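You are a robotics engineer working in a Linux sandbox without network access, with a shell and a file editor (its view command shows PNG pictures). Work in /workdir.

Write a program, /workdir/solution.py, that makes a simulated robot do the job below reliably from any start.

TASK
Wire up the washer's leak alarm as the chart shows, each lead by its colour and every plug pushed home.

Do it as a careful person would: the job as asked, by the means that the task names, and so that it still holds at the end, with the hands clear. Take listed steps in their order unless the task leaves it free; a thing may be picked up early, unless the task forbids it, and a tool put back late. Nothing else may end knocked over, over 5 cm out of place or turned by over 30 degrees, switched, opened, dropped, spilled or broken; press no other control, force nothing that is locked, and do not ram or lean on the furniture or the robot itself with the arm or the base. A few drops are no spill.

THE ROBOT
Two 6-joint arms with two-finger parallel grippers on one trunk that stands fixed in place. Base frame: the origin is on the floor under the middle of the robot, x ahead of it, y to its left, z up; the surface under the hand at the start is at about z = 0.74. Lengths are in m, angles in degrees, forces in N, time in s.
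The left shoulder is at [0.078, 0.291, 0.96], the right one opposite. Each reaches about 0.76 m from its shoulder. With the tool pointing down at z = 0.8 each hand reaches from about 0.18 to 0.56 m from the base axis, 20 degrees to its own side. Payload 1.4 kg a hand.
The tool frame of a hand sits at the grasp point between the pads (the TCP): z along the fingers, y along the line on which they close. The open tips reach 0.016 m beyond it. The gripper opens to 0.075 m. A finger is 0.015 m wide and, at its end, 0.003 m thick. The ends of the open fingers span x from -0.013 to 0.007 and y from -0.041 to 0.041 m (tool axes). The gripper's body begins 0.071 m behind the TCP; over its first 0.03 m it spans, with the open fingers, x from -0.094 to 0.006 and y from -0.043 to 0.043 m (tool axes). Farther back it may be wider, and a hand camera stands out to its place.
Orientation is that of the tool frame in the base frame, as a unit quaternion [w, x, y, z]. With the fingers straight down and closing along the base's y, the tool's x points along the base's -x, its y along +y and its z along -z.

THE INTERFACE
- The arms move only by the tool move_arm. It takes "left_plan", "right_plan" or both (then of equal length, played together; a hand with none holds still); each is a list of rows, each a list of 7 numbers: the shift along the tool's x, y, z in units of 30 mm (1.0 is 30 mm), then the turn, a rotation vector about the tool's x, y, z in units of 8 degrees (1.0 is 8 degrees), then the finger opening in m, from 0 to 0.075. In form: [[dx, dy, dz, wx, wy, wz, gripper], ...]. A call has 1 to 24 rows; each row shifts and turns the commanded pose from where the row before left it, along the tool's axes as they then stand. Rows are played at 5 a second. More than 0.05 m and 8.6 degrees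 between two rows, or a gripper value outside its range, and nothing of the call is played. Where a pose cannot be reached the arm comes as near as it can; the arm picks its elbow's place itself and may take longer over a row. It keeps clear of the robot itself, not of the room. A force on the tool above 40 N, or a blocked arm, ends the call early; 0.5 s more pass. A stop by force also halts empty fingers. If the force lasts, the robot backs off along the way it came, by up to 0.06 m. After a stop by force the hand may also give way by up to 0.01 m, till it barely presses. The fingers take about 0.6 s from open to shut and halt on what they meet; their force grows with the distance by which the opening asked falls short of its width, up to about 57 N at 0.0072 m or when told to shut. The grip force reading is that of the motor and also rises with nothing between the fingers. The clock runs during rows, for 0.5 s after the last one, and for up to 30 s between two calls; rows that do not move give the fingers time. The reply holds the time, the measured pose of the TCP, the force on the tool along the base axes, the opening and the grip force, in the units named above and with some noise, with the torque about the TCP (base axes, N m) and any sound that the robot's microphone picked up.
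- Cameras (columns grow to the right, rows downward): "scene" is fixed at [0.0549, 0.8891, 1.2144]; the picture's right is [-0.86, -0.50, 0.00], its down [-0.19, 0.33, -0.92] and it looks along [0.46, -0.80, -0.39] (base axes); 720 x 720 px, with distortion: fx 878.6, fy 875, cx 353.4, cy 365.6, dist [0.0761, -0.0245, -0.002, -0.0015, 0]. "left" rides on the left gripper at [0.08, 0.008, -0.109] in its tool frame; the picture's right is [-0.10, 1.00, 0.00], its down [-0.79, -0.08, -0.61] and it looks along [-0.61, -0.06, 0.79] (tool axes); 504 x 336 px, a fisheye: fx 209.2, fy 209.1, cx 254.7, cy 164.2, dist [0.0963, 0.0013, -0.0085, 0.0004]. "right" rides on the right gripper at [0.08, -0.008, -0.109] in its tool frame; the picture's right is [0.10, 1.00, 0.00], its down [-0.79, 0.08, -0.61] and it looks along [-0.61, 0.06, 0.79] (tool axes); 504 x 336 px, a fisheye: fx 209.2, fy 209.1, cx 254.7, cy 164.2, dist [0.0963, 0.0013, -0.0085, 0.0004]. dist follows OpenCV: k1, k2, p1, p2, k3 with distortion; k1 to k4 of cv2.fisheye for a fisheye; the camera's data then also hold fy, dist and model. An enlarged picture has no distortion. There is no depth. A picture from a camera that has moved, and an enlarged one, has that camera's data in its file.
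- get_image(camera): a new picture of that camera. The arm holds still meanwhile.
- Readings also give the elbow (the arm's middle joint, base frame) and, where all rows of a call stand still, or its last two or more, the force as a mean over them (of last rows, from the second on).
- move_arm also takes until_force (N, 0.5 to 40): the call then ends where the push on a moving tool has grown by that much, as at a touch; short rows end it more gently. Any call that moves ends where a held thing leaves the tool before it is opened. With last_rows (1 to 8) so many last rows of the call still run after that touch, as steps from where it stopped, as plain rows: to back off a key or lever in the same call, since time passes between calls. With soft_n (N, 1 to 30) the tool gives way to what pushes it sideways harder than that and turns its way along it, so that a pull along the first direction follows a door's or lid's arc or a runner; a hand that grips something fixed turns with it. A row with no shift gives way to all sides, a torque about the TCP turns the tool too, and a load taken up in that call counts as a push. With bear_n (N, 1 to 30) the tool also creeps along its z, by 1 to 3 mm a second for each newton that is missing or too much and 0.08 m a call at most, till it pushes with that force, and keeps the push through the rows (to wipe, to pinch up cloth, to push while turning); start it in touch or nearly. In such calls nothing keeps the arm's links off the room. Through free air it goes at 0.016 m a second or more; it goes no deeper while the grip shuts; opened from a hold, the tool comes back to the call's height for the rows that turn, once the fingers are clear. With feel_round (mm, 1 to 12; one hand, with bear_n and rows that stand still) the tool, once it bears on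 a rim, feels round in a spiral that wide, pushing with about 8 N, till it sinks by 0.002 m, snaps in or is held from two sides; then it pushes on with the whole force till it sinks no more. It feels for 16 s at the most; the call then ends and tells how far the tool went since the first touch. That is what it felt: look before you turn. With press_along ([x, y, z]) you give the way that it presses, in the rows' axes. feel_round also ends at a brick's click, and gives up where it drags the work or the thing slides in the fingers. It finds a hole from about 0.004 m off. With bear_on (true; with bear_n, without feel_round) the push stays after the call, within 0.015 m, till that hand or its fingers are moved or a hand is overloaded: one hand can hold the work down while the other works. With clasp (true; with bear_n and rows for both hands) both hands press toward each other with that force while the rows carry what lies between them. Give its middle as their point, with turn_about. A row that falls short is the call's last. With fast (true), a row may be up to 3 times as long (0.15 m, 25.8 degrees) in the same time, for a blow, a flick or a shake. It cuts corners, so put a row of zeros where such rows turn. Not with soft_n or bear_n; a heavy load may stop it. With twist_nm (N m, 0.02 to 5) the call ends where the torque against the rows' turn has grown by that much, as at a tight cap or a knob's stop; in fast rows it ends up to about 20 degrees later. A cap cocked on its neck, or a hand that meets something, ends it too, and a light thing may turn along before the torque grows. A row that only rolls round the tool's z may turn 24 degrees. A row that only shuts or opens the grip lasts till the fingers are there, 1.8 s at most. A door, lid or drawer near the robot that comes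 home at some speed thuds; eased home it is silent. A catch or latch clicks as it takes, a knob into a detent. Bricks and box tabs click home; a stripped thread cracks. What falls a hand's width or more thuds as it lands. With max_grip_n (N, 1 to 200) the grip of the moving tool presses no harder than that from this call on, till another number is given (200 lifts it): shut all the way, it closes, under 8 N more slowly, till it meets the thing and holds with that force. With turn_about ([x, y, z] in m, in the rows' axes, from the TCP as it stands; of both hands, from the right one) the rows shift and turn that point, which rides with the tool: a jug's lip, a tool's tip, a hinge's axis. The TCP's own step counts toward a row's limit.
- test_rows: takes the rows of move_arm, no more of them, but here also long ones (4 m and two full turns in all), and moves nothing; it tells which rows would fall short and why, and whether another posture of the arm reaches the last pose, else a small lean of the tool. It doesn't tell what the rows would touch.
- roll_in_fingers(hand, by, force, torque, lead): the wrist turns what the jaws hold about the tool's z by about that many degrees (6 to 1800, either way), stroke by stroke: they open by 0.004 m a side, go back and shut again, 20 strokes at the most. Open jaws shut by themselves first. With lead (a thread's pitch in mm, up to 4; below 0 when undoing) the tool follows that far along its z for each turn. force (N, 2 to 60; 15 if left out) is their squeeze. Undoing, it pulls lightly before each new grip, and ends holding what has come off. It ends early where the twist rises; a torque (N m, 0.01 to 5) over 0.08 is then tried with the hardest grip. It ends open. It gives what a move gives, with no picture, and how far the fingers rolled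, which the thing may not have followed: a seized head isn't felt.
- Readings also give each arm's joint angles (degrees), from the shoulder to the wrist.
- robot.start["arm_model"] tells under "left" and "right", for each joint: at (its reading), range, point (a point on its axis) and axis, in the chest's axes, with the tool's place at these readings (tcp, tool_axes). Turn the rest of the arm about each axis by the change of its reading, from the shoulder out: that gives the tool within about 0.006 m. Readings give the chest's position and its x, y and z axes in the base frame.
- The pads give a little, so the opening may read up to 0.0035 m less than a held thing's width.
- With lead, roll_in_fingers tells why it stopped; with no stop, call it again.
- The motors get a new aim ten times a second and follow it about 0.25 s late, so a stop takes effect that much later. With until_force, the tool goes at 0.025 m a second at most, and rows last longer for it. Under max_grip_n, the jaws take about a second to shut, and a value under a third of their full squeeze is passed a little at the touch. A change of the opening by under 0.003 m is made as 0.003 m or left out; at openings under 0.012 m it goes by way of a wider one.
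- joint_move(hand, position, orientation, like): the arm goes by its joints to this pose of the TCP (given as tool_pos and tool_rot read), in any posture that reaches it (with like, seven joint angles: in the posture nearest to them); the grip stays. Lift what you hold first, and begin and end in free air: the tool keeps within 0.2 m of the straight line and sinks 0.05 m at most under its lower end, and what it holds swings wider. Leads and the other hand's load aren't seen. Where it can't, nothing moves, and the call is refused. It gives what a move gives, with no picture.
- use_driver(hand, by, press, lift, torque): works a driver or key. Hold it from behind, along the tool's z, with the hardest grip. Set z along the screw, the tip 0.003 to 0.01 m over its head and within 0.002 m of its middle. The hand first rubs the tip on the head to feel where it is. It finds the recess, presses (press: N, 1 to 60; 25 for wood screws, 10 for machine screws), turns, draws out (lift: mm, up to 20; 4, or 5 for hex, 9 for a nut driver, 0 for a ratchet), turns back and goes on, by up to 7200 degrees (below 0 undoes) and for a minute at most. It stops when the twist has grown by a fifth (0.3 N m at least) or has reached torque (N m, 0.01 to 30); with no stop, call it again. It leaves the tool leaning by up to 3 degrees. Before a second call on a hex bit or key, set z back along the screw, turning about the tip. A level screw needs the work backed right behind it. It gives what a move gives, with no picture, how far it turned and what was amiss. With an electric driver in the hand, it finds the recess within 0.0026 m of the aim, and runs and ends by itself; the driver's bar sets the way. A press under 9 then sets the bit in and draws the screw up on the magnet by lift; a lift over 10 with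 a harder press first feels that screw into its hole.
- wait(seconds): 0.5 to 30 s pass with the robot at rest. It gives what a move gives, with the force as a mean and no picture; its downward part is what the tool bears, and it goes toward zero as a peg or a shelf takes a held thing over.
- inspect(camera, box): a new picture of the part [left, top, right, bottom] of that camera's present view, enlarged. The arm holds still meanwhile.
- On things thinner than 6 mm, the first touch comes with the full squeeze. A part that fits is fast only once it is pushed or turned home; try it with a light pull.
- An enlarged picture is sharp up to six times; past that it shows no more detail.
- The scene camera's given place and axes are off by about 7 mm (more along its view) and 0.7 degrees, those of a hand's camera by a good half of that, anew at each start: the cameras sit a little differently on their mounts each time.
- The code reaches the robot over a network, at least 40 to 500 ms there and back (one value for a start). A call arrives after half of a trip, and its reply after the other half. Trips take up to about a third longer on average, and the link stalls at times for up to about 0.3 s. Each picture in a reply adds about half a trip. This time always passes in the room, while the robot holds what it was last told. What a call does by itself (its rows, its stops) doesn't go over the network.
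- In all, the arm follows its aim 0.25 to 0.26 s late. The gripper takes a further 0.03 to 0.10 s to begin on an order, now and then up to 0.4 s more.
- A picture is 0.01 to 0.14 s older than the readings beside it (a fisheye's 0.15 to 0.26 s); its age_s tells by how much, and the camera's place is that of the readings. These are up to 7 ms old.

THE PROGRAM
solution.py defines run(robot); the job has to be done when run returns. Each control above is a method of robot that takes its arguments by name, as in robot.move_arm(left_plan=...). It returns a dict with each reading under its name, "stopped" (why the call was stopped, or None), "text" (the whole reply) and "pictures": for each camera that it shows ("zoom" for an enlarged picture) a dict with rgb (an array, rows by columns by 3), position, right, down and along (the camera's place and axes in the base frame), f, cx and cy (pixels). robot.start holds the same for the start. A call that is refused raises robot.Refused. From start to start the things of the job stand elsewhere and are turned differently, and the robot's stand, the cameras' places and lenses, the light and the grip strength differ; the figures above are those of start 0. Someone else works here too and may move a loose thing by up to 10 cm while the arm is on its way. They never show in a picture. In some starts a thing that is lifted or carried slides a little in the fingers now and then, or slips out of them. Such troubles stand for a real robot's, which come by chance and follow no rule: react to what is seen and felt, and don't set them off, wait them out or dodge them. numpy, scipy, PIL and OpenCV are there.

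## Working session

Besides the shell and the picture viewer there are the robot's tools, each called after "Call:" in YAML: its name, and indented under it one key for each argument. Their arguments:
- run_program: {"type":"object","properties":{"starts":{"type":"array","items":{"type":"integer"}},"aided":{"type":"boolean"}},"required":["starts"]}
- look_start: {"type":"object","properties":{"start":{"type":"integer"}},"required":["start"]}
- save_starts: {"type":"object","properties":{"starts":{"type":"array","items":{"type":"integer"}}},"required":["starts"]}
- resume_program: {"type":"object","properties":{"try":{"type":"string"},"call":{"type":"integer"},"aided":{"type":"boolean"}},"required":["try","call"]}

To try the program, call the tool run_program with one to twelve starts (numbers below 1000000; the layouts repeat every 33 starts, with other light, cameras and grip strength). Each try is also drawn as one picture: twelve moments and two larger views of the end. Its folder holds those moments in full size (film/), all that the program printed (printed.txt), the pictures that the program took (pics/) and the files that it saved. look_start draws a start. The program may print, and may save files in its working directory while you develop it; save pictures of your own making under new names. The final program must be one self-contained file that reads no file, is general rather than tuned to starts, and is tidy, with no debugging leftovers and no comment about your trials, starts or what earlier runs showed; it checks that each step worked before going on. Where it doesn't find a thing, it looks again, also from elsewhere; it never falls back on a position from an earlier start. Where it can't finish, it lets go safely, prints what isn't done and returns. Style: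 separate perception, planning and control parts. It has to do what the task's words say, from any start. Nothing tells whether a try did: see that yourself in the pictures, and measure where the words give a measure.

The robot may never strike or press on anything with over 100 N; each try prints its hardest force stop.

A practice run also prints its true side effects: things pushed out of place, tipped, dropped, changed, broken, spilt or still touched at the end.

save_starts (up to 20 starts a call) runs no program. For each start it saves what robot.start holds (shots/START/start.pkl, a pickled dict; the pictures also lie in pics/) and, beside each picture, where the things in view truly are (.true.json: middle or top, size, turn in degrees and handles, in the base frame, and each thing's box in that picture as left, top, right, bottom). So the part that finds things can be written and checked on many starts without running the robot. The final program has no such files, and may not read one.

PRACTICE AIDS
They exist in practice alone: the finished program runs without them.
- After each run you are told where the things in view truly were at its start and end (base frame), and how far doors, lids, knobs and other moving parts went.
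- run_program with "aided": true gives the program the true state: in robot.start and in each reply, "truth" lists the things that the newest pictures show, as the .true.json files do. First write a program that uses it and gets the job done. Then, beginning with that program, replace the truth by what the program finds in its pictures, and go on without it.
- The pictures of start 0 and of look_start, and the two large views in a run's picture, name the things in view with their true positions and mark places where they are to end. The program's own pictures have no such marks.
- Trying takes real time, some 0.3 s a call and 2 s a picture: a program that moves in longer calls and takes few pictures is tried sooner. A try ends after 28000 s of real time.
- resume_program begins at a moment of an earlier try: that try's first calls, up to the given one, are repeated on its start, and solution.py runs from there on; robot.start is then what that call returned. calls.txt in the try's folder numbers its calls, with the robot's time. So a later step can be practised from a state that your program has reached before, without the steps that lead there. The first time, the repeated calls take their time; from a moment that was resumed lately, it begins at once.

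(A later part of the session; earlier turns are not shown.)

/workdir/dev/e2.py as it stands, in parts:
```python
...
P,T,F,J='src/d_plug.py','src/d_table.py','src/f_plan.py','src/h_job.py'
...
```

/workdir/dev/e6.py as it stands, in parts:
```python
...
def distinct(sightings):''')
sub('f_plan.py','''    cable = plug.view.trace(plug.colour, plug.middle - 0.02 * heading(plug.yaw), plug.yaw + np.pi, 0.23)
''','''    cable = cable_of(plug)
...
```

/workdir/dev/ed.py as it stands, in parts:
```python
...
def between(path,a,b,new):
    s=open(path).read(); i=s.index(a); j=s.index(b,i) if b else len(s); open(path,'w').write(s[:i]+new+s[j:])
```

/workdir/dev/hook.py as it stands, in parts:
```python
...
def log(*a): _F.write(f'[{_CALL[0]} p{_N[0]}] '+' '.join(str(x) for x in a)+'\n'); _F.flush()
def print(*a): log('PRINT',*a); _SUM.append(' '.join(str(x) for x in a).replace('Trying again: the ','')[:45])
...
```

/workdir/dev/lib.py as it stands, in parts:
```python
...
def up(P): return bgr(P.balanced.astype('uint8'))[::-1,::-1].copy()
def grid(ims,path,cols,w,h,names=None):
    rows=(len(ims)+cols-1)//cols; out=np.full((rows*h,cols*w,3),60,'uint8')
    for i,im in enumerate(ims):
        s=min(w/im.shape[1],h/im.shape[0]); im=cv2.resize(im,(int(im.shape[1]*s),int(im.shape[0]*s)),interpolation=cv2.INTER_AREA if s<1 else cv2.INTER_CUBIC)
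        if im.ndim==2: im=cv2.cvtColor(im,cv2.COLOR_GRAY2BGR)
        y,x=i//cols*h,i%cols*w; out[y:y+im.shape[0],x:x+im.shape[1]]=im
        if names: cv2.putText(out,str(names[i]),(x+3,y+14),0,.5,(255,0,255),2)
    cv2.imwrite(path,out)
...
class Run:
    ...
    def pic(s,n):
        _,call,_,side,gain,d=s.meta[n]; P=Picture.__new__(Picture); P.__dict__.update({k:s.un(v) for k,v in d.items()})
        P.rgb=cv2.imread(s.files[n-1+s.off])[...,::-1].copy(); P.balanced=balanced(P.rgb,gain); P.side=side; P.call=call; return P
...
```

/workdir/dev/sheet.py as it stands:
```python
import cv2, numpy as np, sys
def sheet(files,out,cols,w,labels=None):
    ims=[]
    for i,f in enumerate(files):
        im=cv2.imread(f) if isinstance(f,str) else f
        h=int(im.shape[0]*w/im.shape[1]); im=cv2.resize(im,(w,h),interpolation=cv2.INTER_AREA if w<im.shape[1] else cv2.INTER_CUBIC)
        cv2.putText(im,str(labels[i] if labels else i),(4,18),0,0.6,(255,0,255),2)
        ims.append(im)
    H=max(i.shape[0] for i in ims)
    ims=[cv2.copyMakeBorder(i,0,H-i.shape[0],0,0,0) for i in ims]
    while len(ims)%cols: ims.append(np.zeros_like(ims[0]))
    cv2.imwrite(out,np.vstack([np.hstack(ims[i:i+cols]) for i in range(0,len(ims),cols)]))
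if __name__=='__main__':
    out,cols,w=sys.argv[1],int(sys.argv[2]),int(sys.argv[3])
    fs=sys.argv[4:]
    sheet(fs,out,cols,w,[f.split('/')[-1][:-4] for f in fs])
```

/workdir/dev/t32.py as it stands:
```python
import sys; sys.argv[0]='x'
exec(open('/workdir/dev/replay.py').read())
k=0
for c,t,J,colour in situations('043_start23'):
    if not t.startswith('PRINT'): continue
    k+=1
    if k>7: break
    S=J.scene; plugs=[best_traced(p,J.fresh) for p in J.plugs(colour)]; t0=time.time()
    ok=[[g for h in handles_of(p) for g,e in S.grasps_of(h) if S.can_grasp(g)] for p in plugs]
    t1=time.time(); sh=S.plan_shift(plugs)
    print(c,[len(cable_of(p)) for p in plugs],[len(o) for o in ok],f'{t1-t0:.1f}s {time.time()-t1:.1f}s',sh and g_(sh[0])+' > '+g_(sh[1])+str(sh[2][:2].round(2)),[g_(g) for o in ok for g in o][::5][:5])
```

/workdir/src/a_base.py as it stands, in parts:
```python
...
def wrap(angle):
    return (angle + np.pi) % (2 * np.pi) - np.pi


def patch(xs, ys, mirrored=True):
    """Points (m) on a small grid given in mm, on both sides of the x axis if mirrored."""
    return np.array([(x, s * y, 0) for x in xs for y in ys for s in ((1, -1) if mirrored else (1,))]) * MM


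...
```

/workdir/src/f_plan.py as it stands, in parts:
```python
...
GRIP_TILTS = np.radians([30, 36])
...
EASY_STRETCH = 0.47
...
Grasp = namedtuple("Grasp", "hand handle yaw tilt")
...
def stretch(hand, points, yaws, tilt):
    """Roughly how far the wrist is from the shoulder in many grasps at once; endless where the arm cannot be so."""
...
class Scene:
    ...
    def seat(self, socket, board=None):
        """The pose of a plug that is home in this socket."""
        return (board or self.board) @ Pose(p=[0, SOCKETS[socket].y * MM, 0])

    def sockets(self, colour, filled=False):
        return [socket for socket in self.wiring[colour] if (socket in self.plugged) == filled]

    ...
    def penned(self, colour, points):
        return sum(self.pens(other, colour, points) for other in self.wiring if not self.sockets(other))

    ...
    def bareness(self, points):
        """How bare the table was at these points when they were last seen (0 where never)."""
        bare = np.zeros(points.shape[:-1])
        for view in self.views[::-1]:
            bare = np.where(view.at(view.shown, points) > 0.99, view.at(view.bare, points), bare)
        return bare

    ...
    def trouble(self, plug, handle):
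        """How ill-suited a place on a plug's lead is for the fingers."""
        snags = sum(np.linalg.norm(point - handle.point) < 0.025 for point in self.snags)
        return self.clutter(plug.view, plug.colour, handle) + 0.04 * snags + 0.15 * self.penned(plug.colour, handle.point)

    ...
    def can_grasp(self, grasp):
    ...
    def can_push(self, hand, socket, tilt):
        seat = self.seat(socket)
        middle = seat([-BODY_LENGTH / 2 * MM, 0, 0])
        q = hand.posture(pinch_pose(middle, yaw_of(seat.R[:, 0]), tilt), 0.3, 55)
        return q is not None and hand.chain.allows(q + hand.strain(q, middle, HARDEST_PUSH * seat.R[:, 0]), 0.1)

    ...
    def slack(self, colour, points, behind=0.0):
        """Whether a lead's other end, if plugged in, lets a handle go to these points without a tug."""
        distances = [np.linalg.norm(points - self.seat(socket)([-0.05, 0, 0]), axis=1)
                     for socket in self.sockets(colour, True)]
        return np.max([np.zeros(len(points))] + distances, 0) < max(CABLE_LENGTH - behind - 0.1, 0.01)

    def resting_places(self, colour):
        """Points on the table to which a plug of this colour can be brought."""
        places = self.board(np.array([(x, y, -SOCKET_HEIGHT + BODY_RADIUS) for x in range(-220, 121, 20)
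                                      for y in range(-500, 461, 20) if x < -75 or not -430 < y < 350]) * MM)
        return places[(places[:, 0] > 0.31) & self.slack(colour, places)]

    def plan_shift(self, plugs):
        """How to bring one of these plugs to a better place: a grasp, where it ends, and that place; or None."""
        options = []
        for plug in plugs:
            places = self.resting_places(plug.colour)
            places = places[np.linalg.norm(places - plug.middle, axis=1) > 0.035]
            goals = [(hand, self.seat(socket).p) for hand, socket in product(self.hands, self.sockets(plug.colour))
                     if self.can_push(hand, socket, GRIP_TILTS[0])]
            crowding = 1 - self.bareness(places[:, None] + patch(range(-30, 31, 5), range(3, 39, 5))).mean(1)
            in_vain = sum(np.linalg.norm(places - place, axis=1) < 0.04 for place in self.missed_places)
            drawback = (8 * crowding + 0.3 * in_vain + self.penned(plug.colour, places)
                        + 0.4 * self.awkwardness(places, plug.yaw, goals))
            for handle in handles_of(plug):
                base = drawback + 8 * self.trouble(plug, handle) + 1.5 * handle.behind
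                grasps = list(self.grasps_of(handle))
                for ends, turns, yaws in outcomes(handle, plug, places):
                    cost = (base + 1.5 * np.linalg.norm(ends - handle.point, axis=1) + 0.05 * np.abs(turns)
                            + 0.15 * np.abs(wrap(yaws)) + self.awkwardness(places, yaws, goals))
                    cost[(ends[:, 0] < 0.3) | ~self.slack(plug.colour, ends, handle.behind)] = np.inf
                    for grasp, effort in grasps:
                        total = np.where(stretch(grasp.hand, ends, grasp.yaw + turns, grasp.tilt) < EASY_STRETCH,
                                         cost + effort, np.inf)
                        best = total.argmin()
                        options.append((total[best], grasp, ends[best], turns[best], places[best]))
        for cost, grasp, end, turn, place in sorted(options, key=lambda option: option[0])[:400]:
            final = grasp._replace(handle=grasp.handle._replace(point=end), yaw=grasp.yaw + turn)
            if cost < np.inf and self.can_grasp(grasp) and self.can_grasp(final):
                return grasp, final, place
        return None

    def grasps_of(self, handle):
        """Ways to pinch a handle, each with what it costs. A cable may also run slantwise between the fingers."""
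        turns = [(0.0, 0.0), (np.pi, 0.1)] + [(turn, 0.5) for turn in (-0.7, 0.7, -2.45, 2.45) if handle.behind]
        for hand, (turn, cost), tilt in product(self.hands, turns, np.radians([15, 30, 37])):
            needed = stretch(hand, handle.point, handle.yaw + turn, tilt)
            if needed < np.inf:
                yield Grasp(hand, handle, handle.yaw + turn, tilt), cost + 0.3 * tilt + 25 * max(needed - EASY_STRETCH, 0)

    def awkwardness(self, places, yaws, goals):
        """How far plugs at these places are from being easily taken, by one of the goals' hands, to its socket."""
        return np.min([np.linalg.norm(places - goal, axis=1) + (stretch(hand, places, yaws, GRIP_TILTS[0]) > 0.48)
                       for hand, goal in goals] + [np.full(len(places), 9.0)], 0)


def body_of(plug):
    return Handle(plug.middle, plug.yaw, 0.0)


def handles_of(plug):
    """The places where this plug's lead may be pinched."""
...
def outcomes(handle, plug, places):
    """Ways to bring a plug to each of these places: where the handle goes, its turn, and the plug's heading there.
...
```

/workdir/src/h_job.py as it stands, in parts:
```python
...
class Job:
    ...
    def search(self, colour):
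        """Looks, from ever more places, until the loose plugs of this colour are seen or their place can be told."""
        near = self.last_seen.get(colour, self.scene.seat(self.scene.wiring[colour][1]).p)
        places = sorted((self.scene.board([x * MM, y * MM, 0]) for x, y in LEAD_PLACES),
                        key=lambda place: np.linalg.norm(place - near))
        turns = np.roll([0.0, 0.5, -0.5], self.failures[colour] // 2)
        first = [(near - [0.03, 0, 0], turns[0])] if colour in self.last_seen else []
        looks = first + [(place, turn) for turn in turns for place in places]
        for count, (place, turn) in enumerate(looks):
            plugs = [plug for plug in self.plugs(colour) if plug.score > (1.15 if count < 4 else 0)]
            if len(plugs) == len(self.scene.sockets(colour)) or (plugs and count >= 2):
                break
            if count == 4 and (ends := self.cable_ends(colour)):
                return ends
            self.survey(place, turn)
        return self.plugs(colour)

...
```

```bash
cd /workdir; cat > dev/e7.py <<'E'
import sys; sys.path.insert(0,'/workdir/dev')
from ed import *
between('f_plan.py','    def plan_shift(self, plugs):','    def awkwardness(','''    def plan_shift(self, plugs):
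        """How to bring one of these plugs to a better place: a grasp, where it ends, and that place; or None."""
        options = sorted((option for plug in plugs for option in self.shifts_of(plug)), key=lambda option: option[0])
        possible = {}
        for _, grasp, end, turn, place in options:
            if id(grasp) not in possible:
                possible[id(grasp)] = self.can_grasp(grasp)
            final = grasp._replace(handle=grasp.handle._replace(point=end), yaw=grasp.yaw + turn)
            if possible[id(grasp)] and self.can_grasp(final):
                return grasp, final, place
        return None

    def shifts_of(self, plug):
        """Promising moves of a plug: their cost, the grasp, where that ends and how turned, and the plug's place."""
        places = self.resting_places(plug.colour)
        places = places[np.linalg.norm(places - plug.middle, axis=1) > 0.035]
        goals = [(hand, self.seat(socket).p) for hand, socket in product(self.hands, self.sockets(plug.colour))
                 if self.can_push(hand, socket, GRIP_TILTS[0])]
        crowding = 1 - self.bareness(places[:, None] + patch(range(-30, 31, 5), range(3, 39, 5))).mean(1)
        in_vain = sum(np.linalg.norm(places - place, axis=1) < 0.04 for place in self.missed_places)
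        drawback = (8 * crowding + 0.3 * in_vain + self.penned(plug.colour, places)
                    + 0.4 * awkwardness(places, plug.yaw, goals))
        for handle in handles_of(plug):
            base = drawback + 8 * self.trouble(plug, handle) + 1.5 * handle.behind
            grasps = list(self.grasps_of(handle))
            for ends, turns, yaws in outcomes(handle, plug, places):
                cost = (base + 1.5 * np.linalg.norm(ends - handle.point, axis=1) + 0.05 * np.abs(turns)
                        + 0.15 * np.abs(wrap(yaws)) + awkwardness(places, yaws, goals))
                allowed = (ends[:, 0] > 0.3) & self.slack(plug.colour, ends, handle.behind)
                for grasp, effort in grasps:
                    easy = stretch(grasp.hand, ends, grasp.yaw + turns, grasp.tilt) < EASY_STRETCH
                    ranked = np.argsort(np.where(allowed & easy, cost, np.inf))[:np.sum(allowed & easy)]
                    for k in ranked[:25:4]:
                        yield cost[k] + effort, grasp, ends[k], turns[k], places[k]

    def grasps_of(self, handle):
        """Ways to pinch a handle, each with what it costs. A cable may also run slantwise between the fingers."""
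        slants = (0.0, -0.35, 0.35, -0.7, 0.7) if handle.behind else (0.0,)
        for hand, slant, about, tilt in product(self.hands, slants, (0.0, np.pi), np.radians([15, 30, 37])):
            yaw = handle.yaw + slant + about
            needed = stretch(hand, handle.point, yaw, tilt)
            if needed < np.inf:
                effort = 0.7 * abs(slant) + 0.03 * about + 0.3 * tilt + 25 * max(needed - EASY_STRETCH, 0)
                yield Grasp(hand, handle, yaw, tilt), effort

''')
between('f_plan.py','    def awkwardness(','def body_of(','''
def awkwardness(places, yaws, goals):
    """How far plugs at these places are from being easily taken, by one of the goals' hands, to its socket."""
    return np.min([np.linalg.norm(places - goal, axis=1) + (stretch(hand, places, yaws, GRIP_TILTS[0]) > 0.48)
                   for hand, goal in goals] + [np.full(len(places), 9.0)], 0)


''')
E
cat dev/ed.py; (cd src && python ../dev/e7.py); sed -n 255,285p src/f_plan.py; python dev/t32.py
```

```text
def sub(path,old,new,count=1):
    s=open(path).read(); assert old in s,(path,old[:60]); open(path,'w').write(s.replace(old,new,count))
def between(path,a,b,new):
    s=open(path).read(); i=s.index(a); j=s.index(b,i) if b else len(s); open(path,'w').write(s[:i]+new+s[j:])
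                    for k in ranked[:25:4]:
                        yield cost[k] + effort, grasp, ends[k], turns[k], places[k]

    def grasps_of(self, handle):
        """Ways to pinch a handle, each with what it costs. A cable may also run slantwise between the fingers."""
        slants = (0.0, -0.35, 0.35, -0.7, 0.7) if handle.behind else (0.0,)
        for hand, slant, about, tilt in product(self.hands, slants, (0.0, np.pi), np.radians([15, 30, 37])):
            yaw = handle.yaw + slant + about
            needed = stretch(hand, handle.point, yaw, tilt)
            if needed < np.inf:
                effort = 0.7 * abs(slant) + 0.03 * about + 0.3 * tilt + 25 * max(needed - EASY_STRETCH, 0)
                yield Grasp(hand, handle, yaw, tilt), effort


def awkwardness(places, yaws, goals):
    """How far plugs at these places are from being easily taken, by one of the goals' hands, to its socket."""
    return np.min([np.linalg.norm(places - goal, axis=1) + (stretch(hand, places, yaws, GRIP_TILTS[0]) > 0.48)
                   for hand, goal in goals] + [np.full(len(places), 9.0)], 0)


def body_of(plug):
    return Handle(plug.middle, plug.yaw, 0.0)


def handles_of(plug):
    """The places where this plug's lead may be pinched."""
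    if plug.score:
        yield body_of(plug)
    cable = cable_of(plug)
    for k in range(4, len(cable) - 2, 2):
        yield Handle(cable[k], yaw_of(cable[k - 2] - cable[k + 2]), 0.02 + 5 * MM * k)
504 [38, 3] [4, 0] 0.9s 0.5s l [0.57 0.26] y-74 t37 b0.11 > l [0.38 0.36] y-43 t37 b0.11[0.49 0.32] ['l [0.57 0.26] y-74 t37 b0.11']
506 [] [] 0.0s 0.0s None []
636 [37, 17] [2, 0] 1.2s 0.9s l [0.56 0.27] y-70 t37 b0.12 > l [0.45 0.38] y-55 t37 b0.12[0.55 0.32] ['l [0.56 0.27] y-70 t37 b0.12']
638 [37, 17] [3, 0] 1.2s 0.9s l [0.56 0.27] y-70 t37 b0.12 > l [0.45 0.38] y-54 t37 b0.12[0.55 0.32] ['l [0.56 0.27] y-70 t37 b0.12']
640 [9, 3] [0, 0] 0.1s 0.1s None []
642 [9, 3] [0, 0] 0.1s 0.1s None []
644 [6, 14] [0, 0] 0.2s 0.3s None []
```

```bash
cd /workdir; for r in 043_start17 043_start21 043_start19; do echo == $r; grep -B4 -A4 "ROBOT.*force" runs/$r/log.txt | cut -c1-190; done; for r in 043_start21 043_start22 043_start23; do echo == $r; grep PRINT runs/$r/log.txt | head -8 | cut -c1-120; done
```

```text
== 043_start17
[581 p210]   measure_plug [0.3818 0.324  0.7459] [41.3  3.4  0.1] d [-4.7 -3.  -1. ]
[583 p210]   settle [-0.1 -0.1  0. ] [ 0.1  0.1 -0.2]
[584 p211]   measure_plug [0.3812 0.324  0.7463] [41.6  3.9  0. ] d [-4.8 -3.6 -0.6]
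[586 p211]   touch -2:0.1/7.2 -6:-0.4/10.5 fwd -0.1
[587 p211]   ROBOT move_arm stopped in row 2 (left hand): the force on the tool passed its limit at 40 N (the readings []
[588 p211]   grip w 12.5 z 20.8 F [-0.3, -0.1, 1.6]
[589 p211]    TRUE [0.397, 0.31, 0.748] yaw 221.0 tilt 85 [0.737, 0.759]
[589 p212]   fit_held [-20.2  -0.2  27.1] -34.1 from [-20.1   0.   26.8] -30.4 q 1.00 1.00 0.78 dtip [ 0.2 -0.2 -1.1]
[589 p212]    hold [-20.9  -0.3  30. ] -36.5 moved [ 2.3 -0.3 -2.3] setback 12.0 [41.6  6.1]
== 043_start21
[785 p286]   measure_plug [ 0.3415 -0.0276  0.7477] [51.3 -2.9 -0. ] d [-4.7 -6.6  0.8]
[786 p286]   settle [-0.7  0.3  0.2] [-0.1  0.1  0.4]
[787 p287]   measure_plug [ 0.3426 -0.0285  0.7479] [51.1 -2.8 -0. ] d [-5.1 -4.7  1. ]
[789 p287]   touch -2:0.8/6.4 -6:0.6/9.5 fwd 0.2
[790 p287]   ROBOT move_arm stopped in row 2 (right hand): the force on the tool passed its limit at 40 N (the reading []
[791 p287]   grip w 12.3 z 21.3 F [0.1, -0.2, -0.5]
[792 p287]    TRUE [0.327, -0.042, 0.747] yaw 50.0 tilt 91 [0.74, 0.755]
[792 p288]   fit_held [-18.8   0.3  25. ] -23.8 from [-18.7   0.   26.1] -30.6 q 1.00 1.00 0.59 dtip [-0.6  0.3  2.7]
[792 p288]    hold [-16.7   0.   23.3] -26.3 moved [-3.2  0.   1.4] setback 6.2 [51.1 -4.3]
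== 043_start19
[636 p231]   settle [ 0.6  0.2 -0.6] [0.2 0.  0.3]
[639 p232]   touch -2:-0.7/0.9 -6:-1.9/7.2 fwd 1.0
[640 p232]   grip w 2.9 z 18.6 F [-0.3, -1.1, 0.8]
[643 p232] PRINT Trying again: the left arm did not get where it was sent
[644 p232]   ROBOT move_arm stopped in row 6 (left hand): the force on the tool passed its limit at 43 N (the readings []
[649 p233]   survey [0.47 0.31] red 0.483,0.288 40 s1.39 c0.13
[649 p233] shift ===== red left [0.402 0.23 ] yaw -11 tilt 15 behind 0.100 TO [0.382 0.109] yaw 20  plug [0.43 0.2 ]
[654 p234]   settle [-6.5  1.4 -1. ] [0.2 1.2 0.3]
[657 p235]   touch -2:1.0/1.6 -6:-0.1/4.8 fwd -1.4
== 043_start21
[642 p241] PRINT Trying again: the black plug did not go into the controller power socket
[677 p249] PRINT Trying again: the black plug does not sit well in the fingers
[851 p310] PRINT All leads are plugged in as the chart shows.
== 043_start22
[645 p251] PRINT Trying again: the black plug did not go into the controller power socket
[750 p282] PRINT Trying again: another lead is caught above the black plug
[764 p286] PRINT Trying again: another lead is caught above the black plug
[784 p290] PRINT Trying again: the left arm did not get where it was sent
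[827 p297] PRINT Trying again: the left arm did not get where it was sent
[846 p300] PRINT Trying again: the right arm did not get where it was sent
[865 p305] PRINT Trying again: another lead is caught above the black plug
[946 p333] PRINT All leads are plugged in as the chart shows.
== 043_start23
[280 p110] PRINT Trying again: the yellow plug did not go into the controller siren socket
[504 p200] PRINT Trying again: the red lead cannot be taken
[506 p201] PRINT Trying again: the red lead cannot be taken
[573 p224] PRINT Trying again: the right arm did not get where it was sent
[592 p228] PRINT Trying again: the right arm fell short
[636 p244] PRINT Trying again: the red lead cannot be taken
[638 p245] PRINT Trying again: the red lead cannot be taken
[640 p246] PRINT Trying again: the red lead cannot be taken
```

```bash
cd /workdir; sed -i 's/        first = \[(near - \[0.03, 0, 0\], turns\[0\])\] if colour in self.last_seen else \[\]/        outward = 0.1 * np.sign(self.scene.board.inv(near)[1]) * (self.failures[colour] % 2)\n        first = [(near + [-0.03, outward, 0], turns[0])] if colour in self.last_seen else []/' src/h_job.py; grep -n outward src/h_job.py
cat runs/04[23]_start*/log.txt | grep touch | python -c "
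import sys,re,numpy as np
f=[float(re.findall(r'/(-?[\d.]+)',l)[-1]) for l in sys.stdin if '/' in l]
print(len(f),np.percentile(f,[10,50,75,90,100]))"
awk -F'[][ ]' '$2>=500 && $2<=642' runs/043_start21/log.txt | grep -E "=====|grip w|sight_seat|wiggle|PRINT|ROBOT|draw_back|TRUE" | cut -c1-130 | sed -E 's/ +/ /g' | tail -62
```

```text
154:        outward = 0.1 * np.sign(self.scene.board.inv(near)[1]) * (self.failures[colour] % 2)
155:        first = [(near + [-0.03, outward, 0], turns[0])] if colour in self.last_seen else []
217 [ 3.6   6.7   8.6  10.44 16.9 ]
[503 p187] TRUE [0.515, 0.026, 0.778] yaw 0.0 tilt 90 [0.77, 0.786]
[504 p189] sight_seat front [-8.1 0.4 -1.6] tip [ 0.4 -2.3] yp [0.1 3.9]
[510 p189] TRUE [0.515, 0.026, 0.776] yaw 0.0 tilt 94 [0.767, 0.786]
[511 p191] sight_seat front [-8.1 0.5 -2.4] tip [ 0.4 -2.2] yp [-0.4 -0.6]
[516 p191] TRUE [0.515, 0.026, 0.777] yaw 0.0 tilt 93 [0.768, 0.786]
[517 p193] sight_seat front [-8.6 0.2 -1.1] tip [ 0.2 -0.9] yp [-0.2 -1. ]
[518 p193] wiggle F 6.0 [] encgap 8.3 w 12.5
[519 p193] TRUE [0.515, 0.026, 0.777] yaw 1.0 tilt 93 [0.768, 0.786]
[520 p195] sight_seat front [-8.9 0.2 -0.9] tip [ 0.2 -0.8] yp [ 0.1 -0.7]
[526 p195] TRUE [0.508, 0.027, 0.777] yaw 1.0 tilt 92 [0.768, 0.785]
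[527 p197] sight_seat front [-16. 1.7 -1.1] tip [ 1.7 -1.2] yp [0.3 0.1]
[530 p197] TRUE [0.511, 0.026, 0.777] yaw 0.0 tilt 92 [0.768, 0.785]
[531 p199] sight_seat front [-13.4 0.1 -1.2] tip [ 0.1 -1.2] yp [0. 0.1]
[532 p199] wiggle F 6.0 [] encgap 8.3 w 12.5
[533 p199] TRUE [0.516, 0.026, 0.777] yaw 1.0 tilt 93 [0.768, 0.786]
[534 p201] sight_seat front [-8.7 -0. -1.1] tip [ 0.1 -0.8] yp [ 0.4 -1.6]
[540 p201] TRUE [0.515, 0.026, 0.777] yaw 0.0 tilt 92 [0.769, 0.786]
[541 p203] sight_seat front [-8.8 0.1 -0.7] tip [ 0. -0.7] yp [-0.5 -0.5]
[546 p203] TRUE [0.515, 0.026, 0.777] yaw 0.0 tilt 92 [0.768, 0.786]
[547 p205] sight_seat front [-9.4 0. -0.6] tip [ 0. -0.4] yp [-0.3 -0.9]
[552 p205] TRUE [0.5, 0.039, 0.792] yaw 2.0 tilt 90 [0.784, 0.8]
[553 p207] sight_seat front [-26.1 12.8 9.8] tip [13.1 9.4] yp [1.7 2.1]
[554 p207] wiggle F 6.0 [] encgap 11.4 w 12.5
[555 p207] TRUE [0.512, 0.031, 0.79] yaw 2.0 tilt 91 [0.782, 0.798]
[556 p209] sight_seat front [-12.8 5.7 12.6] tip [ 5.9 12.5] yp [1.4 0.5]
[562 p209] TRUE [0.511, 0.027, 0.775] yaw 0.0 tilt 91 [0.766, 0.783]
[563 p211] sight_seat front [-14. 0.7 -2.6] tip [ 0.7 -2.7] yp [-0.3 0.2]
[568 p211] TRUE [0.508, 0.026, 0.775] yaw 0.0 tilt 91 [0.767, 0.783]
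[569 p213] sight_seat front [-16.5 -0.2 -2.6] tip [-0.2 -2.7] yp [0. 0.9]
[571 p213] TRUE [0.513, 0.026, 0.777] yaw 0.0 tilt 92 [0.769, 0.786]
[572 p215] sight_seat front [-12.5 0.3 0. ] tip [0.2 0.1] yp [-0.5 -0.3]
[573 p215] wiggle F 6.0 [] encgap 8.6 w 12.5
[574 p215] TRUE [0.516, 0.026, 0.777] yaw 1.0 tilt 92 [0.769, 0.786]
[575 p217] sight_seat front [-9.4 0. -0.3] tip [ 0.1 -0.4] yp [0.3 0.4]
[581 p217] TRUE [0.516, 0.026, 0.777] yaw 0.0 tilt 93 [0.768, 0.786]
[582 p219] sight_seat front [-9.5 0.1 0. ] tip [0.1 0.2] yp [-0.1 -0.7]
[587 p219] TRUE [0.516, 0.026, 0.777] yaw 0.0 tilt 93 [0.768, 0.786]
[588 p221] sight_seat front [-9.5 0.3 -0.2] tip [ 0.3 -0.1] yp [-0.1 -0.7]
[593 p221] TRUE [0.516, 0.026, 0.777] yaw 0.0 tilt 93 [0.768, 0.786]
[594 p223] sight_seat front [-9.6 0. -0.1] tip [0. 0.1] yp [-0.1 -0.9]
[595 p223] wiggle F 6.0 [] encgap 8.1 w 12.5
[596 p223] TRUE [0.516, 0.026, 0.777] yaw 1.0 tilt 92 [0.769, 0.786]
[597 p225] sight_seat front [-9.4 -0.2 -0.3] tip [-0.1 -0.2] yp [ 0.4 -0.2]
[603 p225] TRUE [0.516, 0.026, 0.777] yaw 0.0 tilt 93 [0.768, 0.786]
[604 p227] sight_seat front [-9.9 0.3 -0.1] tip [ 0.3 -0. ] yp [-0.3 -0.7]
[609 p227] TRUE [0.516, 0.026, 0.777] yaw 0.0 tilt 93 [0.768, 0.786]
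[610 p229] sight_seat front [-10. 0.1 -0.1] tip [0. 0.1] yp [-0.4 -0.9]
[615 p229] TRUE [0.516, 0.026, 0.777] yaw 0.0 tilt 93 [0.768, 0.786]
[616 p231] sight_seat front [-10.2 0.3 -0.1] tip [0.3 0.1] yp [-0.3 -1. ]
[617 p231] wiggle F 6.0 [] encgap 8.6 w 12.5
[618 p231] TRUE [0.516, 0.026, 0.777] yaw 1.0 tilt 93 [0.768, 0.786]
[619 p233] sight_seat front [-9.9 0. 0.3] tip [0.1 0.4] yp [ 0.4 -0.4]
[625 p233] TRUE [0.516, 0.026, 0.778] yaw 0.0 tilt 91 [0.769, 0.786]
[626 p235] sight_seat front [-10.4 -0.1 1. ] tip [-0.1 1.1] yp [-0.1 -0.2]
[631 p235] TRUE [0.516, 0.026, 0.778] yaw 0.0 tilt 89 [0.77, 0.786]
[632 p237] sight_seat front [-10.3 0. 1.4] tip [-0. 1.2] yp [-0.2 1.4]
[637 p237] TRUE [0.51, 0.034, 0.792] yaw 2.0 tilt 91 [0.783, 0.8]
[638 p239] sight_seat front [-16.7 8.3 14.9] tip [ 8.5 15.1] yp [ 1.2 -0.6]
[639 p239] wiggle F 6.0 [] encgap 11.4 w 12.5
[640 p239] TRUE [0.515, 0.026, 0.778] yaw 1.0 tilt 89 [0.77, 0.786]
[641 p241] sight_seat front [-11.3 -0.1 1.6] tip [-0. 1.4] yp [0.6 1.1]
[642 p241] PRINT Trying again: the black plug did not go into the controller power socket
```

```bash
cd /workdir; awk -F'[][ ]' '$2>=470 && $2<=504' runs/043_start21/log.txt | grep -E "=====|grip w|sight_seat|wiggle|PRINT|ROBOT|draw_back|TRUE|hold" | cut -c1-130 | sed -E 's/ +/ /g' | tail -32; sed -n '/^class Hold/,$p' src/d_plug.py
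```

```text
[471 p175] TRUE [0.512, 0.024, 0.779] yaw 1.0 tilt 93 [0.77, 0.788]
[471 p176] hold [-16.3 0.1 25.8] -33.0 moved [-0.1 -0. 0. ] setback 6.3 [ 1.1 -0. ]
[472 p177] sight_seat front [-10.5 -1.9 0.1] tip [-1.8 0.1] yp [0.4 0. ]
[472 p177] draw_back -0.5 setback 6.8
[478 p177] TRUE [0.512, 0.025, 0.781] yaw 0.0 tilt 94 [0.772, 0.79]
[478 p178] hold [-16.5 0.1 26.2] -33.0 moved [-0.1 0. 0. ] setback 6.7 [ 0.8 -0.2]
[479 p179] sight_seat front [-10.6 -1.1 2.1] tip [-1.2 2.1] yp [-0.4 -0.1]
[484 p179] TRUE [0.509, 0.027, 0.782] yaw 0.0 tilt 94 [0.772, 0.791]
[484 p180] hold [-16.5 0.1 26. ] -33.0 moved [-0.1 -0. 0.1] setback 6.6 [ 1. -0.3]
[485 p181] sight_seat front [-13.9 1.7 3. ] tip [1.7 3.1] yp [-0. -0.3]
[490 p181] TRUE [0.509, 0.027, 0.781] yaw 1.0 tilt 94 [0.772, 0.79]
[490 p182] hold [-16.4 0.1 25.9] -33.0 moved [-0.1 -0. 0.1] setback 6.4 [ 1. -0.3]
[491 p183] sight_seat front [-14.1 1.6 2.1] tip [1.6 2.2] yp [ 0. -0.3]
[492 p183] wiggle F 6.0 [] encgap 10.3 w 12.5
[493 p183] TRUE [0.512, 0.029, 0.787] yaw 1.0 tilt 93 [0.778, 0.796]
[493 p184] hold [-16.3 0.1 25.8] -33.0 moved [-0.1 -0. 0. ] setback 6.3 [1.6 0.3]
[494 p185] sight_seat front [-11.1 3.7 8.1] tip [3.8 8. ] yp [0.8 0.4]
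[500 p185] TRUE [0.51, 0.026, 0.78] yaw 0.0 tilt 94 [0.771, 0.789]
[500 p186] hold [-16.3 0.1 25.6] -33.0 moved [-0.1 -0. 0.2] setback 6.2 [0.7 0.1]
[501 p187] sight_seat front [-12.8 0.3 0.7] tip [0.3 0.7] yp [-0.3 0.2]
[502 p187] wiggle F 6.0 [] encgap 7.4 w 12.5
[503 p187] TRUE [0.515, 0.026, 0.778] yaw 0.0 tilt 90 [0.77, 0.786]
[503 p188] hold [-15.3 0.1 26.4] -37.0 moved [-0.4 -0. -1.2] setback 5.4 [1.1 3.8]
[504 p189] sight_seat front [-8.1 0.4 -1.6] tip [ 0.4 -2.3] yp [0.1 3.9]
class Hold:
    """A plug in the shut fingers. Its height and pitch are known from the grasp; pictures tell the rest."""

    LOOKS_RAISED = np.radians(2.4)  # the pitch that the shading of a plug's ends feigns
    TRUST = np.array([1.0, 0.0, 9.0])  # in what the grasp tells of the plug's place along, across and upward

    def __init__(self, colour, pose):
        self.colour, self.pose, self.looked = colour, pose, None

    @property
    def tip(self):
        return self.pose([PIN_LENGTH[self.colour] * MM, 0, 0])

    def update(self, picture):
        """Takes in a close picture and tells whether the plug was plain in it."""
        fit = fit_held(picture, self.colour, picture.fingers, self.looked or self.pose)
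        if min(fit.front, fit.rear) < 0.5:
            return False
        tail = np.array([-BODY_LENGTH * MM, 0, 0])
        if self.looked is None:
            turn = (self.pose.inv @ fit.pose).R[2, 0] - self.LOOKS_RAISED
            eye, rear = self.pose.inv([picture.fingers.inv.p, fit.pose(tail)])
            sight = rear - eye
            rear = self.pose(eye + sight * ((self.TRUST * sight) @ (tail - eye)) / (self.TRUST @ sight**2))
            least = np.radians(4.0)
        else:
            turn = (self.looked.inv @ fit.pose).R[2, 0]
            rear = self.pose(tail) + fit.pose(tail) - self.looked(tail)
            least = np.radians(1.7)
        axes = self.pose.R @ rot([0, -turn * (abs(turn) > least), 0])
        self.pose, self.looked = Pose(axes, rear - axes @ tail), fit.pose
        return True

    def draw_back(self, eye, by, direction):
        """Moves the plug along the line of sight, which pictures leave open, by this much against a direction."""
        sight = self.pose([-BODY_LENGTH * MM, 0, 0]) - eye
        self.pose = self.pose.shifted(-sight * by / (sight @ direction))

    def entangled(self, picture):
        """Whether another lead's cable is caught between the fingers above the plug."""
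        top = patch(range(-26, 1), (1, 3)) + BODY_RADIUS * MM * UP
        rgb = sample(picture.balanced, picture.pixels((picture.fingers @ self.pose)(top))[None])
        return any(likeness(rgb, other).mean() > 0.08 for other in COLOURS if other not in (self.colour, "black"))


def spot_siren(picture):
    """Roughly where the orange siren stands (base frame), or None."""
    xs, ys = np.arange(0.3, 0.8, 0.004), np.arange(-0.55, 0.35, 0.004)
    grid = np.stack(np.broadcast_arrays(xs[:, None], ys[None], TABLE_Z + 0.055), -1)
    uv = picture.pixels(picture.pose.inv(grid))
    orange = cv2.GaussianBlur(likeness(sample(picture.balanced, uv), "orange") * picture.inside(uv), (0, 0), 5)
    _, best, _, (column, row) = cv2.minMaxLoc(orange)
    return grid[row, column] if best > 0.25 else None
```

```bash
cd /workdir; for x in "043_start22 645" "043_start23 280"; do set -- $x; echo == $1; s=$(grep "=====" runs/$1/log.txt | awk -F'[][ ]' -v e=$2 '$2<e{s=$2} END{print s}'); awk -F'[][ ]' -v s=$s -v e=$2 '$2>=s && $2<=e' runs/$1/log.txt | grep -E "=====|grip w|sight_seat|wiggle|PRINT|ROBOT|draw_back|TRUE" | cut -c1-110 | sed -E 's/ +/ /g; s/sight_seat //; s/\[0\.7[0-9]*, 0\.[78][0-9]*\]//' | head -30; done
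```

```text
== 043_start22
[467 p182] connect ===== black -> controller power right [ 0.407 -0.301] yaw -8 tilt 30 behind 0.000
[475 p184] grip w 13.0 z 18.2 F [-3.8, -0.5, 8.9]
[476 p184] TRUE [0.4, -0.306, 0.747] yaw -11.0 tilt 90 
[481 p185] TRUE [0.445, -0.023, 0.777] yaw 1.0 tilt 90 
[482 p187] front [-30.8 0.7 -2.3] tip [ 0.7 -3.2] yp [0.4 5.5]
[485 p187] TRUE [0.462, -0.03, 0.779] yaw 1.0 tilt 94 
[486 p189] front [-13.5 -6.1 0.2] tip [-6. 0.1] yp [0.4 0.4]
[486 p189] draw_back -3.5 setback 11.1
[492 p189] TRUE [0.462, -0.025, 0.781] yaw 0.0 tilt 95 
[493 p191] front [-10.3 -1.1 1.7] tip [-1.2 1.8] yp [-0.4 -0.3]
[495 p191] TRUE [0.46, -0.026, 0.78] yaw 0.0 tilt 95 
[496 p193] front [-12.8 -1.6 -0.9] tip [-1.6 -0.9] yp [-0.3 0.1]
[501 p193] TRUE [0.458, -0.025, 0.779] yaw 0.0 tilt 95 
[502 p195] front [-14.9 -1.4 -0.8] tip [-1.4 -0.8] yp [-0.1 -0. ]
[503 p195] wiggle F 6.0 [] encgap 8.7 w 13.0
[504 p195] TRUE [0.462, -0.02, 0.779] yaw 2.0 tilt 95 
[505 p197] front [-10.4 4.2 -0.7] tip [ 4.5 -0.8] yp [1.2 0.4]
[511 p197] TRUE [0.459, -0.024, 0.78] yaw 1.0 tilt 95 
[512 p199] front [-14. 0.5 0.3] tip [0.5 0.3] yp [ 0.1 -0.1]
[513 p199] wiggle F 6.0 [] encgap 6.9 w 13.0
[514 p199] TRUE [0.466, -0.024, 0.777] yaw 0.0 tilt 92 
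[515 p201] front [-7.1 0.1 -3.3] tip [ 0.1 -4. ] yp [0.2 3.6]
[521 p201] TRUE [0.455, -0.025, 0.785] yaw 1.0 tilt 95 
[522 p203] front [-17.9 -0.9 5.4] tip [-0.8 5.4] yp [0.3 0. ]
[527 p203] TRUE [0.461, -0.024, 0.781] yaw 0.0 tilt 95 
[528 p205] front [-12.1 0.4 1.4] tip [0.4 1.5] yp [-0.1 -0.3]
[531 p205] TRUE [0.46, -0.024, 0.779] yaw 0.0 tilt 95 
[532 p207] front [-13.1 -0.4 -0.8] tip [-0.4 -0.8] yp [-0.1 -0. ]
[533 p207] wiggle F 6.0 [] encgap 6.4 w 13.0
[534 p207] TRUE [0.467, -0.024, 0.777] yaw 1.0 tilt 92 
== 043_start23
[125 p49] connect ===== yellow -> controller siren right [ 0.417 -0.185] yaw 12 tilt 30 behind 0.000
[132 p51] grip w 12.2 z 18.4 F [-2.1, -1.8, 6.6]
[133 p51] TRUE [0.414, -0.184, 0.747] yaw 10.0 tilt 90 
[138 p52] TRUE [0.444, -0.041, 0.78] yaw 1.0 tilt 94 
[139 p54] front [-29.9 3.6 -0.4] tip [ 3.6 -0.5] yp [0.2 0.2]
[142 p54] TRUE [0.46, -0.048, 0.782] yaw 1.0 tilt 94 
[143 p56] front [-13.5 -4.2 1.9] tip [-4.1 1.9] yp [0.1 0.1]
[143 p56] draw_back 0.5 setback 12.2
[148 p56] TRUE [0.459, -0.047, 0.781] yaw 0.0 tilt 94 
[149 p58] front [-15. -2.7 0.9] tip [-2.8 1. ] yp [-0.2 -0.4]
[151 p58] TRUE [0.457, -0.045, 0.78] yaw 0.0 tilt 94 
[152 p60] front [-17.2 -0.7 0.2] tip [-0.7 0.2] yp [-0.3 -0.1]
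[153 p60] wiggle F 6.0 [] encgap 12.1 w 12.2
[154 p60] TRUE [0.46, -0.04, 0.778] yaw 1.0 tilt 96 
[155 p62] front [-13.7 4.4 -2.1] tip [ 4.5 -2.1] yp [0.5 0.3]
[161 p62] TRUE [0.457, -0.044, 0.78] yaw 0.0 tilt 96 
[162 p64] front [-17.1 1. 0.4] tip [1.1 0.4] yp [ 0.2 -0.2]
[163 p64] wiggle F 6.0 [] encgap 13.6 w 12.2
[164 p64] TRUE [0.46, -0.042, 0.781] yaw 1.0 tilt 95 
[165 p66] front [-13.8 1.9 0.5] tip [1.9 0.4] yp [0.4 0.8]
[171 p66] TRUE [0.457, -0.044, 0.782] yaw 0.0 tilt 96 
[172 p68] front [-16.8 0.1 1.7] tip [0. 1.8] yp [-0.1 -0.2]
[177 p68] TRUE [0.457, -0.044, 0.782] yaw 0.0 tilt 96 
[178 p70] front [-17. -0.2 1.5] tip [-0.2 1.5] yp [-0. -0.2]
[183 p70] TRUE [0.456, -0.045, 0.78] yaw 0.0 tilt 96 
[184 p72] front [-18.4 -1.3 -0.1] tip [-1.3 -0.1] yp [-0.1 -0. ]
[185 p72] wiggle F 6.0 [] encgap 13.3 w 12.2
[186 p72] TRUE [0.46, -0.042, 0.78] yaw 1.0 tilt 96 
[187 p74] front [-14. 2.4 -0.7] tip [ 2.5 -0.9] yp [0.5 0.5]
[192 p74] TRUE [0.458, -0.046, 0.779] yaw 0.0 tilt 97 
```

```bash
cd /workdir; cat > dev/t36.py <<'E'
exec(open('/workdir/dev/lib.py').read())
ims=[];names=[]
for run,ns in (('043_start22',[185,186,198,200]),('043_start23',[52,53,59,61]),('043_start21',[176,186,188,200])):
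    R=Run(run)
    for n in ns: ims.append(up(R.pic(n))); names.append(run[-2:]+':'+str(n))
grid(ims,'view/a.png',4,380,380,names)
E
python dev/t36.py
```

```text
(no output)
```

View /workdir/view/a.png

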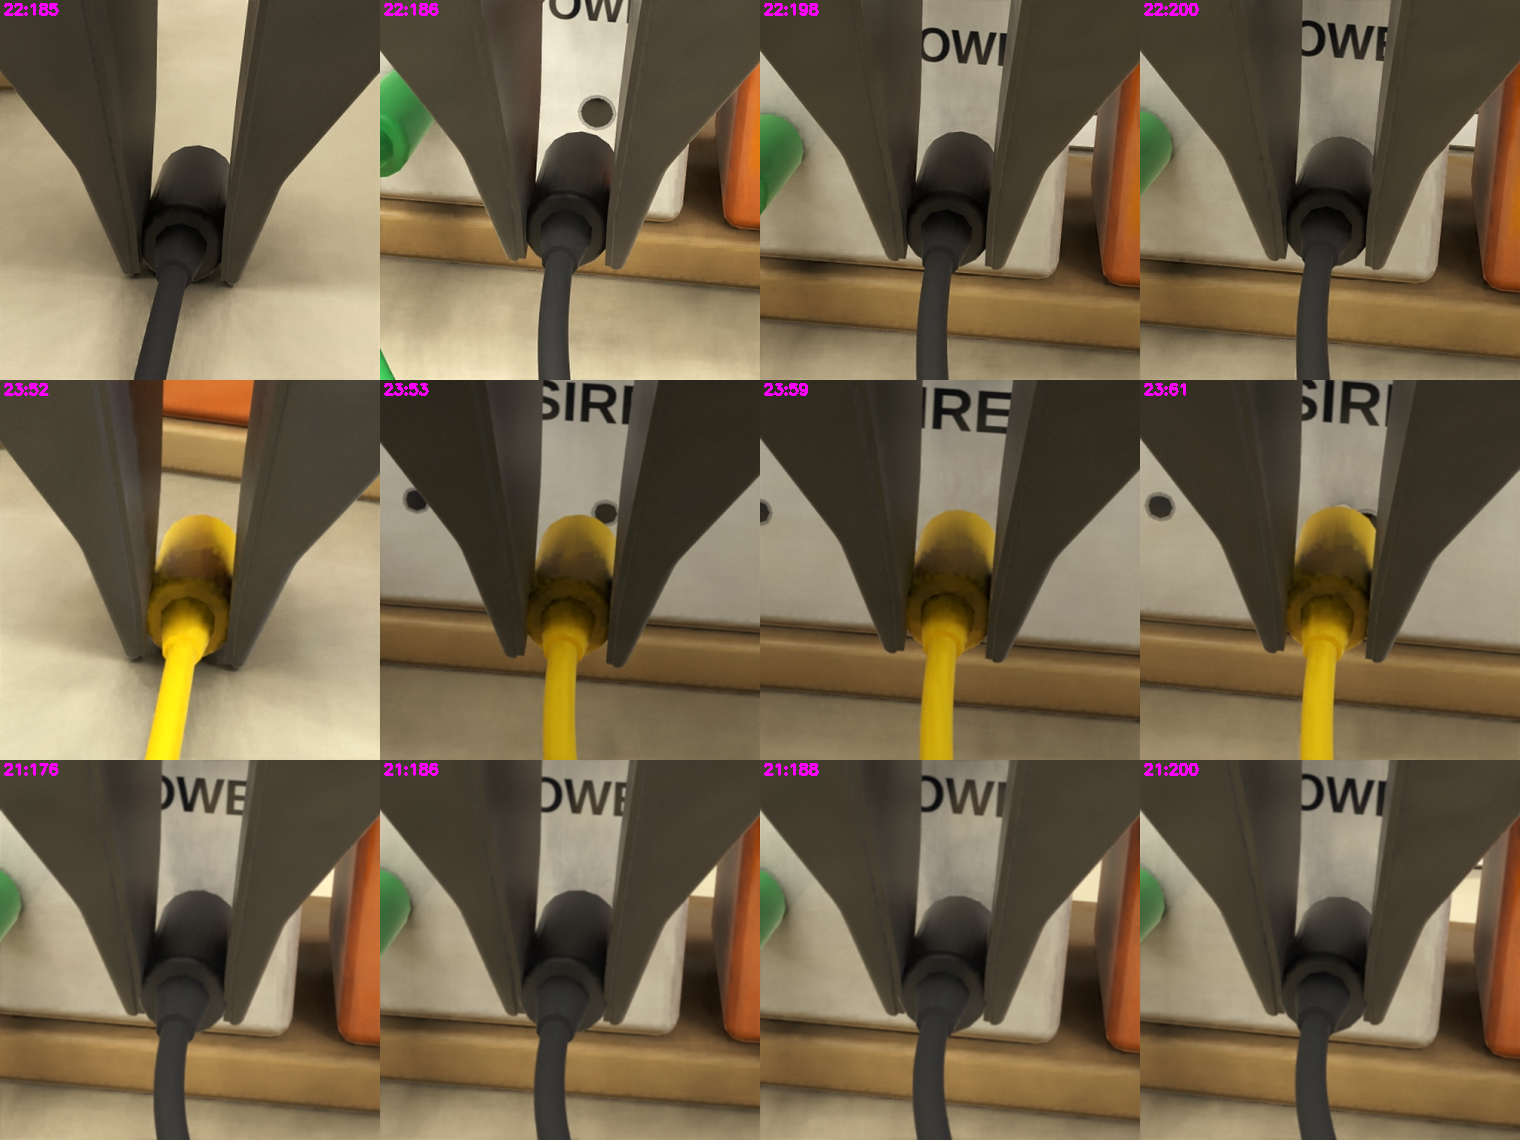

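```bash
cd /workdir; cat > dev/t37.py <<'E'
import re,glob,sys,numpy as np
from collections import Counter
rows=[];W=[]
for d in sorted(sum((glob.glob(f'/workdir/runs/{r}_start*') for r in sys.argv[1:]),[])):
    cur=None;T=None;pend=None
    for l in open(d+'/log.txt'):
        if 'connect =====' in l:
            m=re.search(r'===== (\w+) -> (.*?) (left|right)',l); cur=dict(run=d[-11:],c=m[1],s=m[2],h=m[3],n=0,err=None,first=None,call=l.split()[0]); rows.append(cur)
        elif '=====' in l: cur=None
        if cur is None: continue
        if 'TRUE' in l:
            m=re.search(r'TRUE \[(.*?)\] yaw (\S+) tilt (\S+)',l); T=(np.array(eval(m[1])),float(m[3]))
        if 'hold [' in l and cur['first'] is None: cur['first']=float(l.replace(']',' ').split()[-1])+T[1]-90
        if 'sight_seat' in l:
            v=[float(x) for x in re.findall(r'-?\d+\.\d*',l.split('sight_seat')[1])]
            if cur['err'] is None: cur['err']=v[6]+T[1]-90
            if pend:
                pin=10 if cur['c']=='black' else 14
                face=.4875 if abs(T[0][0]-.465)<.025 else .5375
                W.append((cur['run'],l.split()[0],cur['c'],round(v[0]+pin,1),v[3],v[4],round((T[0][0]-(face-.0135-.002*(pin==10)))*1000+pin,1))); pend=None
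        if 'wiggle F 6' in l: cur['n']+=1; pend=1
rows=[r for r in rows if r['err'] is not None]
print(Counter(r['n'] for r in rows))
for c in('black','blue','red','green','yellow'):
    e=np.array([(r['first'],r['err'],r['n']) for r in rows if r['c']==c]); print(c,len(e),e.mean(0).round(1),e.std(0).round(1),np.sort(e[:,1]).round(0)[[0,1,2,-3,-2,-1]])
print([(r['run'][-2:],r['c'],r['s'][-6:],r['h'][0],r['n'],round(r['first']),round(r['err'])) for r in rows if r['n']>2])
print('judged out:'); 
for w in W:
    ent=w[3]>1.8+max(np.hypot(w[4],w[5])-1.5,0)
    if not ent and w[6]>1.5 or ent and w[6]<2: print(w,ent)
out=np.array([w[3:] for w in W if w[6]<=1.5]); print(len(W),len(out),'depth of misses',np.percentile(out[:,0],[5,50,90,100]), 'small y',np.sort(out[np.abs(out[:,1])<1.5,0]))
ins=np.array([w[3:] for w in W if w[6]>1.5]); print('ins depth',np.percentile(ins[:,0],[0,5,50,100]),'y',np.percentile(np.abs(ins[:,1]),[50,95,100]))
E
python dev/t37.py 039 042 043
```

```text
Counter({1: 137, 2: 41, 9: 6, 4: 5, 0: 5, 3: 4, 6: 1})
black 39 [-0.3  0.9  1.5] [1.5 1.3 1.8] [-0. -0. -0.  4.  4.  6.]
blue 38 [0.4 0.5 1.3] [0.7 0.7 0.6] [-1. -0. -0.  2.  2.  2.]
red 37 [0.1 0.7 1.4] [0.4 0.8 0.9] [-1. -1. -1.  2.  2.  3.]
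green 46 [-0.  -0.1  1.7] [3.  1.2 2.1] [-3. -2. -2.  2.  2.  3.]
yellow 39 [-0.   0.8  1.8] [1.5 1.2 1.4] [-1. -0. -0.  4.  4.  4.]
[('10', 'green', 'sensor', 'r', 9, 0, 1), ('t4', 'green', 'sensor', 'l', 4, -6, 3), ('t4', 'green', 'sensor', 'r', 9, 0, -2), ('t4', 'green', 'sensor', 'r', 9, 0, -1), ('15', 'blue', 'r cold', 'l', 3, 0, 0), ('15', 'red', ' valve', 'l', 6, 0, 1), ('t3', 'blue', ' valve', 'l', 3, 0, 0), ('t5', 'yellow', 'siren', 'r', 4, 0, 1), ('17', 'green', 'sensor', 'r', 4, 0, 1), ('17', 'red', 'er hot', 'l', 3, 0, -1), ('19', 'red', 'er hot', 'l', 3, 0, 1), ('20', 'yellow', ' siren', 'r', 4, 0, 1), ('21', 'black', ' power', 'r', 9, 0, 4), ('22', 'black', ' power', 'r', 9, 0, 6), ('23', 'yellow', ' siren', 'r', 9, 4, 4), ('24', 'yellow', ' siren', 'r', 4, 0, 0)]
judged out:
('043_start21', '[504', 'black', 1.9, 0.4, -2.3, np.float64(3.0)) False
('043_start21', '[520', 'black', 1.1, 0.2, -0.8, np.float64(3.0)) False
('043_start21', '[534', 'black', 1.3, 0.1, -0.8, np.float64(4.0)) False
('043_start21', '[575', 'black', 0.6, 0.1, -0.4, np.float64(4.0)) False
('043_start21', '[597', 'black', 0.6, -0.1, -0.2, np.float64(4.0)) False
('043_start21', '[619', 'black', 0.1, 0.1, 0.4, np.float64(4.0)) False
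('043_start21', '[641', 'black', -1.3, -0.0, 1.4, np.float64(3.0)) False
('043_start22', '[515', 'black', 2.9, 0.1, -4.0, np.float64(4.0)) False
('043_start22', '[535', 'black', 2.8, -0.1, -3.2, np.float64(5.0)) False
('043_start22', '[545', 'black', 0.7, -0.3, -2.7, np.float64(3.0)) False
('043_start22', '[567', 'black', 1.5, 0.2, -2.4, np.float64(4.0)) False
('043_start22', '[582', 'black', 1.9, -0.2, -3.2, np.float64(5.0)) False
('043_start22', '[603', 'black', 1.3, -0.4, -7.5, np.float64(4.0)) False
('043_start22', '[623', 'black', 2.1, -0.1, -5.7, np.float64(4.0)) False
('043_start23', '[257', 'yellow', 4.3, 0.2, -4.0, np.float64(5.0)) False
311 108 depth of misses [-1.1  0.   0.9  5.9] small y [-1.7 -1.4 -1.1 -0.9 -0.9 -0.7 -0.7 -0.6 -0.4 -0.3 -0.2  0.   0.   0.1
  0.1  0.7  0.7  0.9  1.   1.4  1.5  2.2  5.9]
ins depth [-1.3   1.92  7.4   9.4 ] y [0.3  0.89 1.6 ]
```

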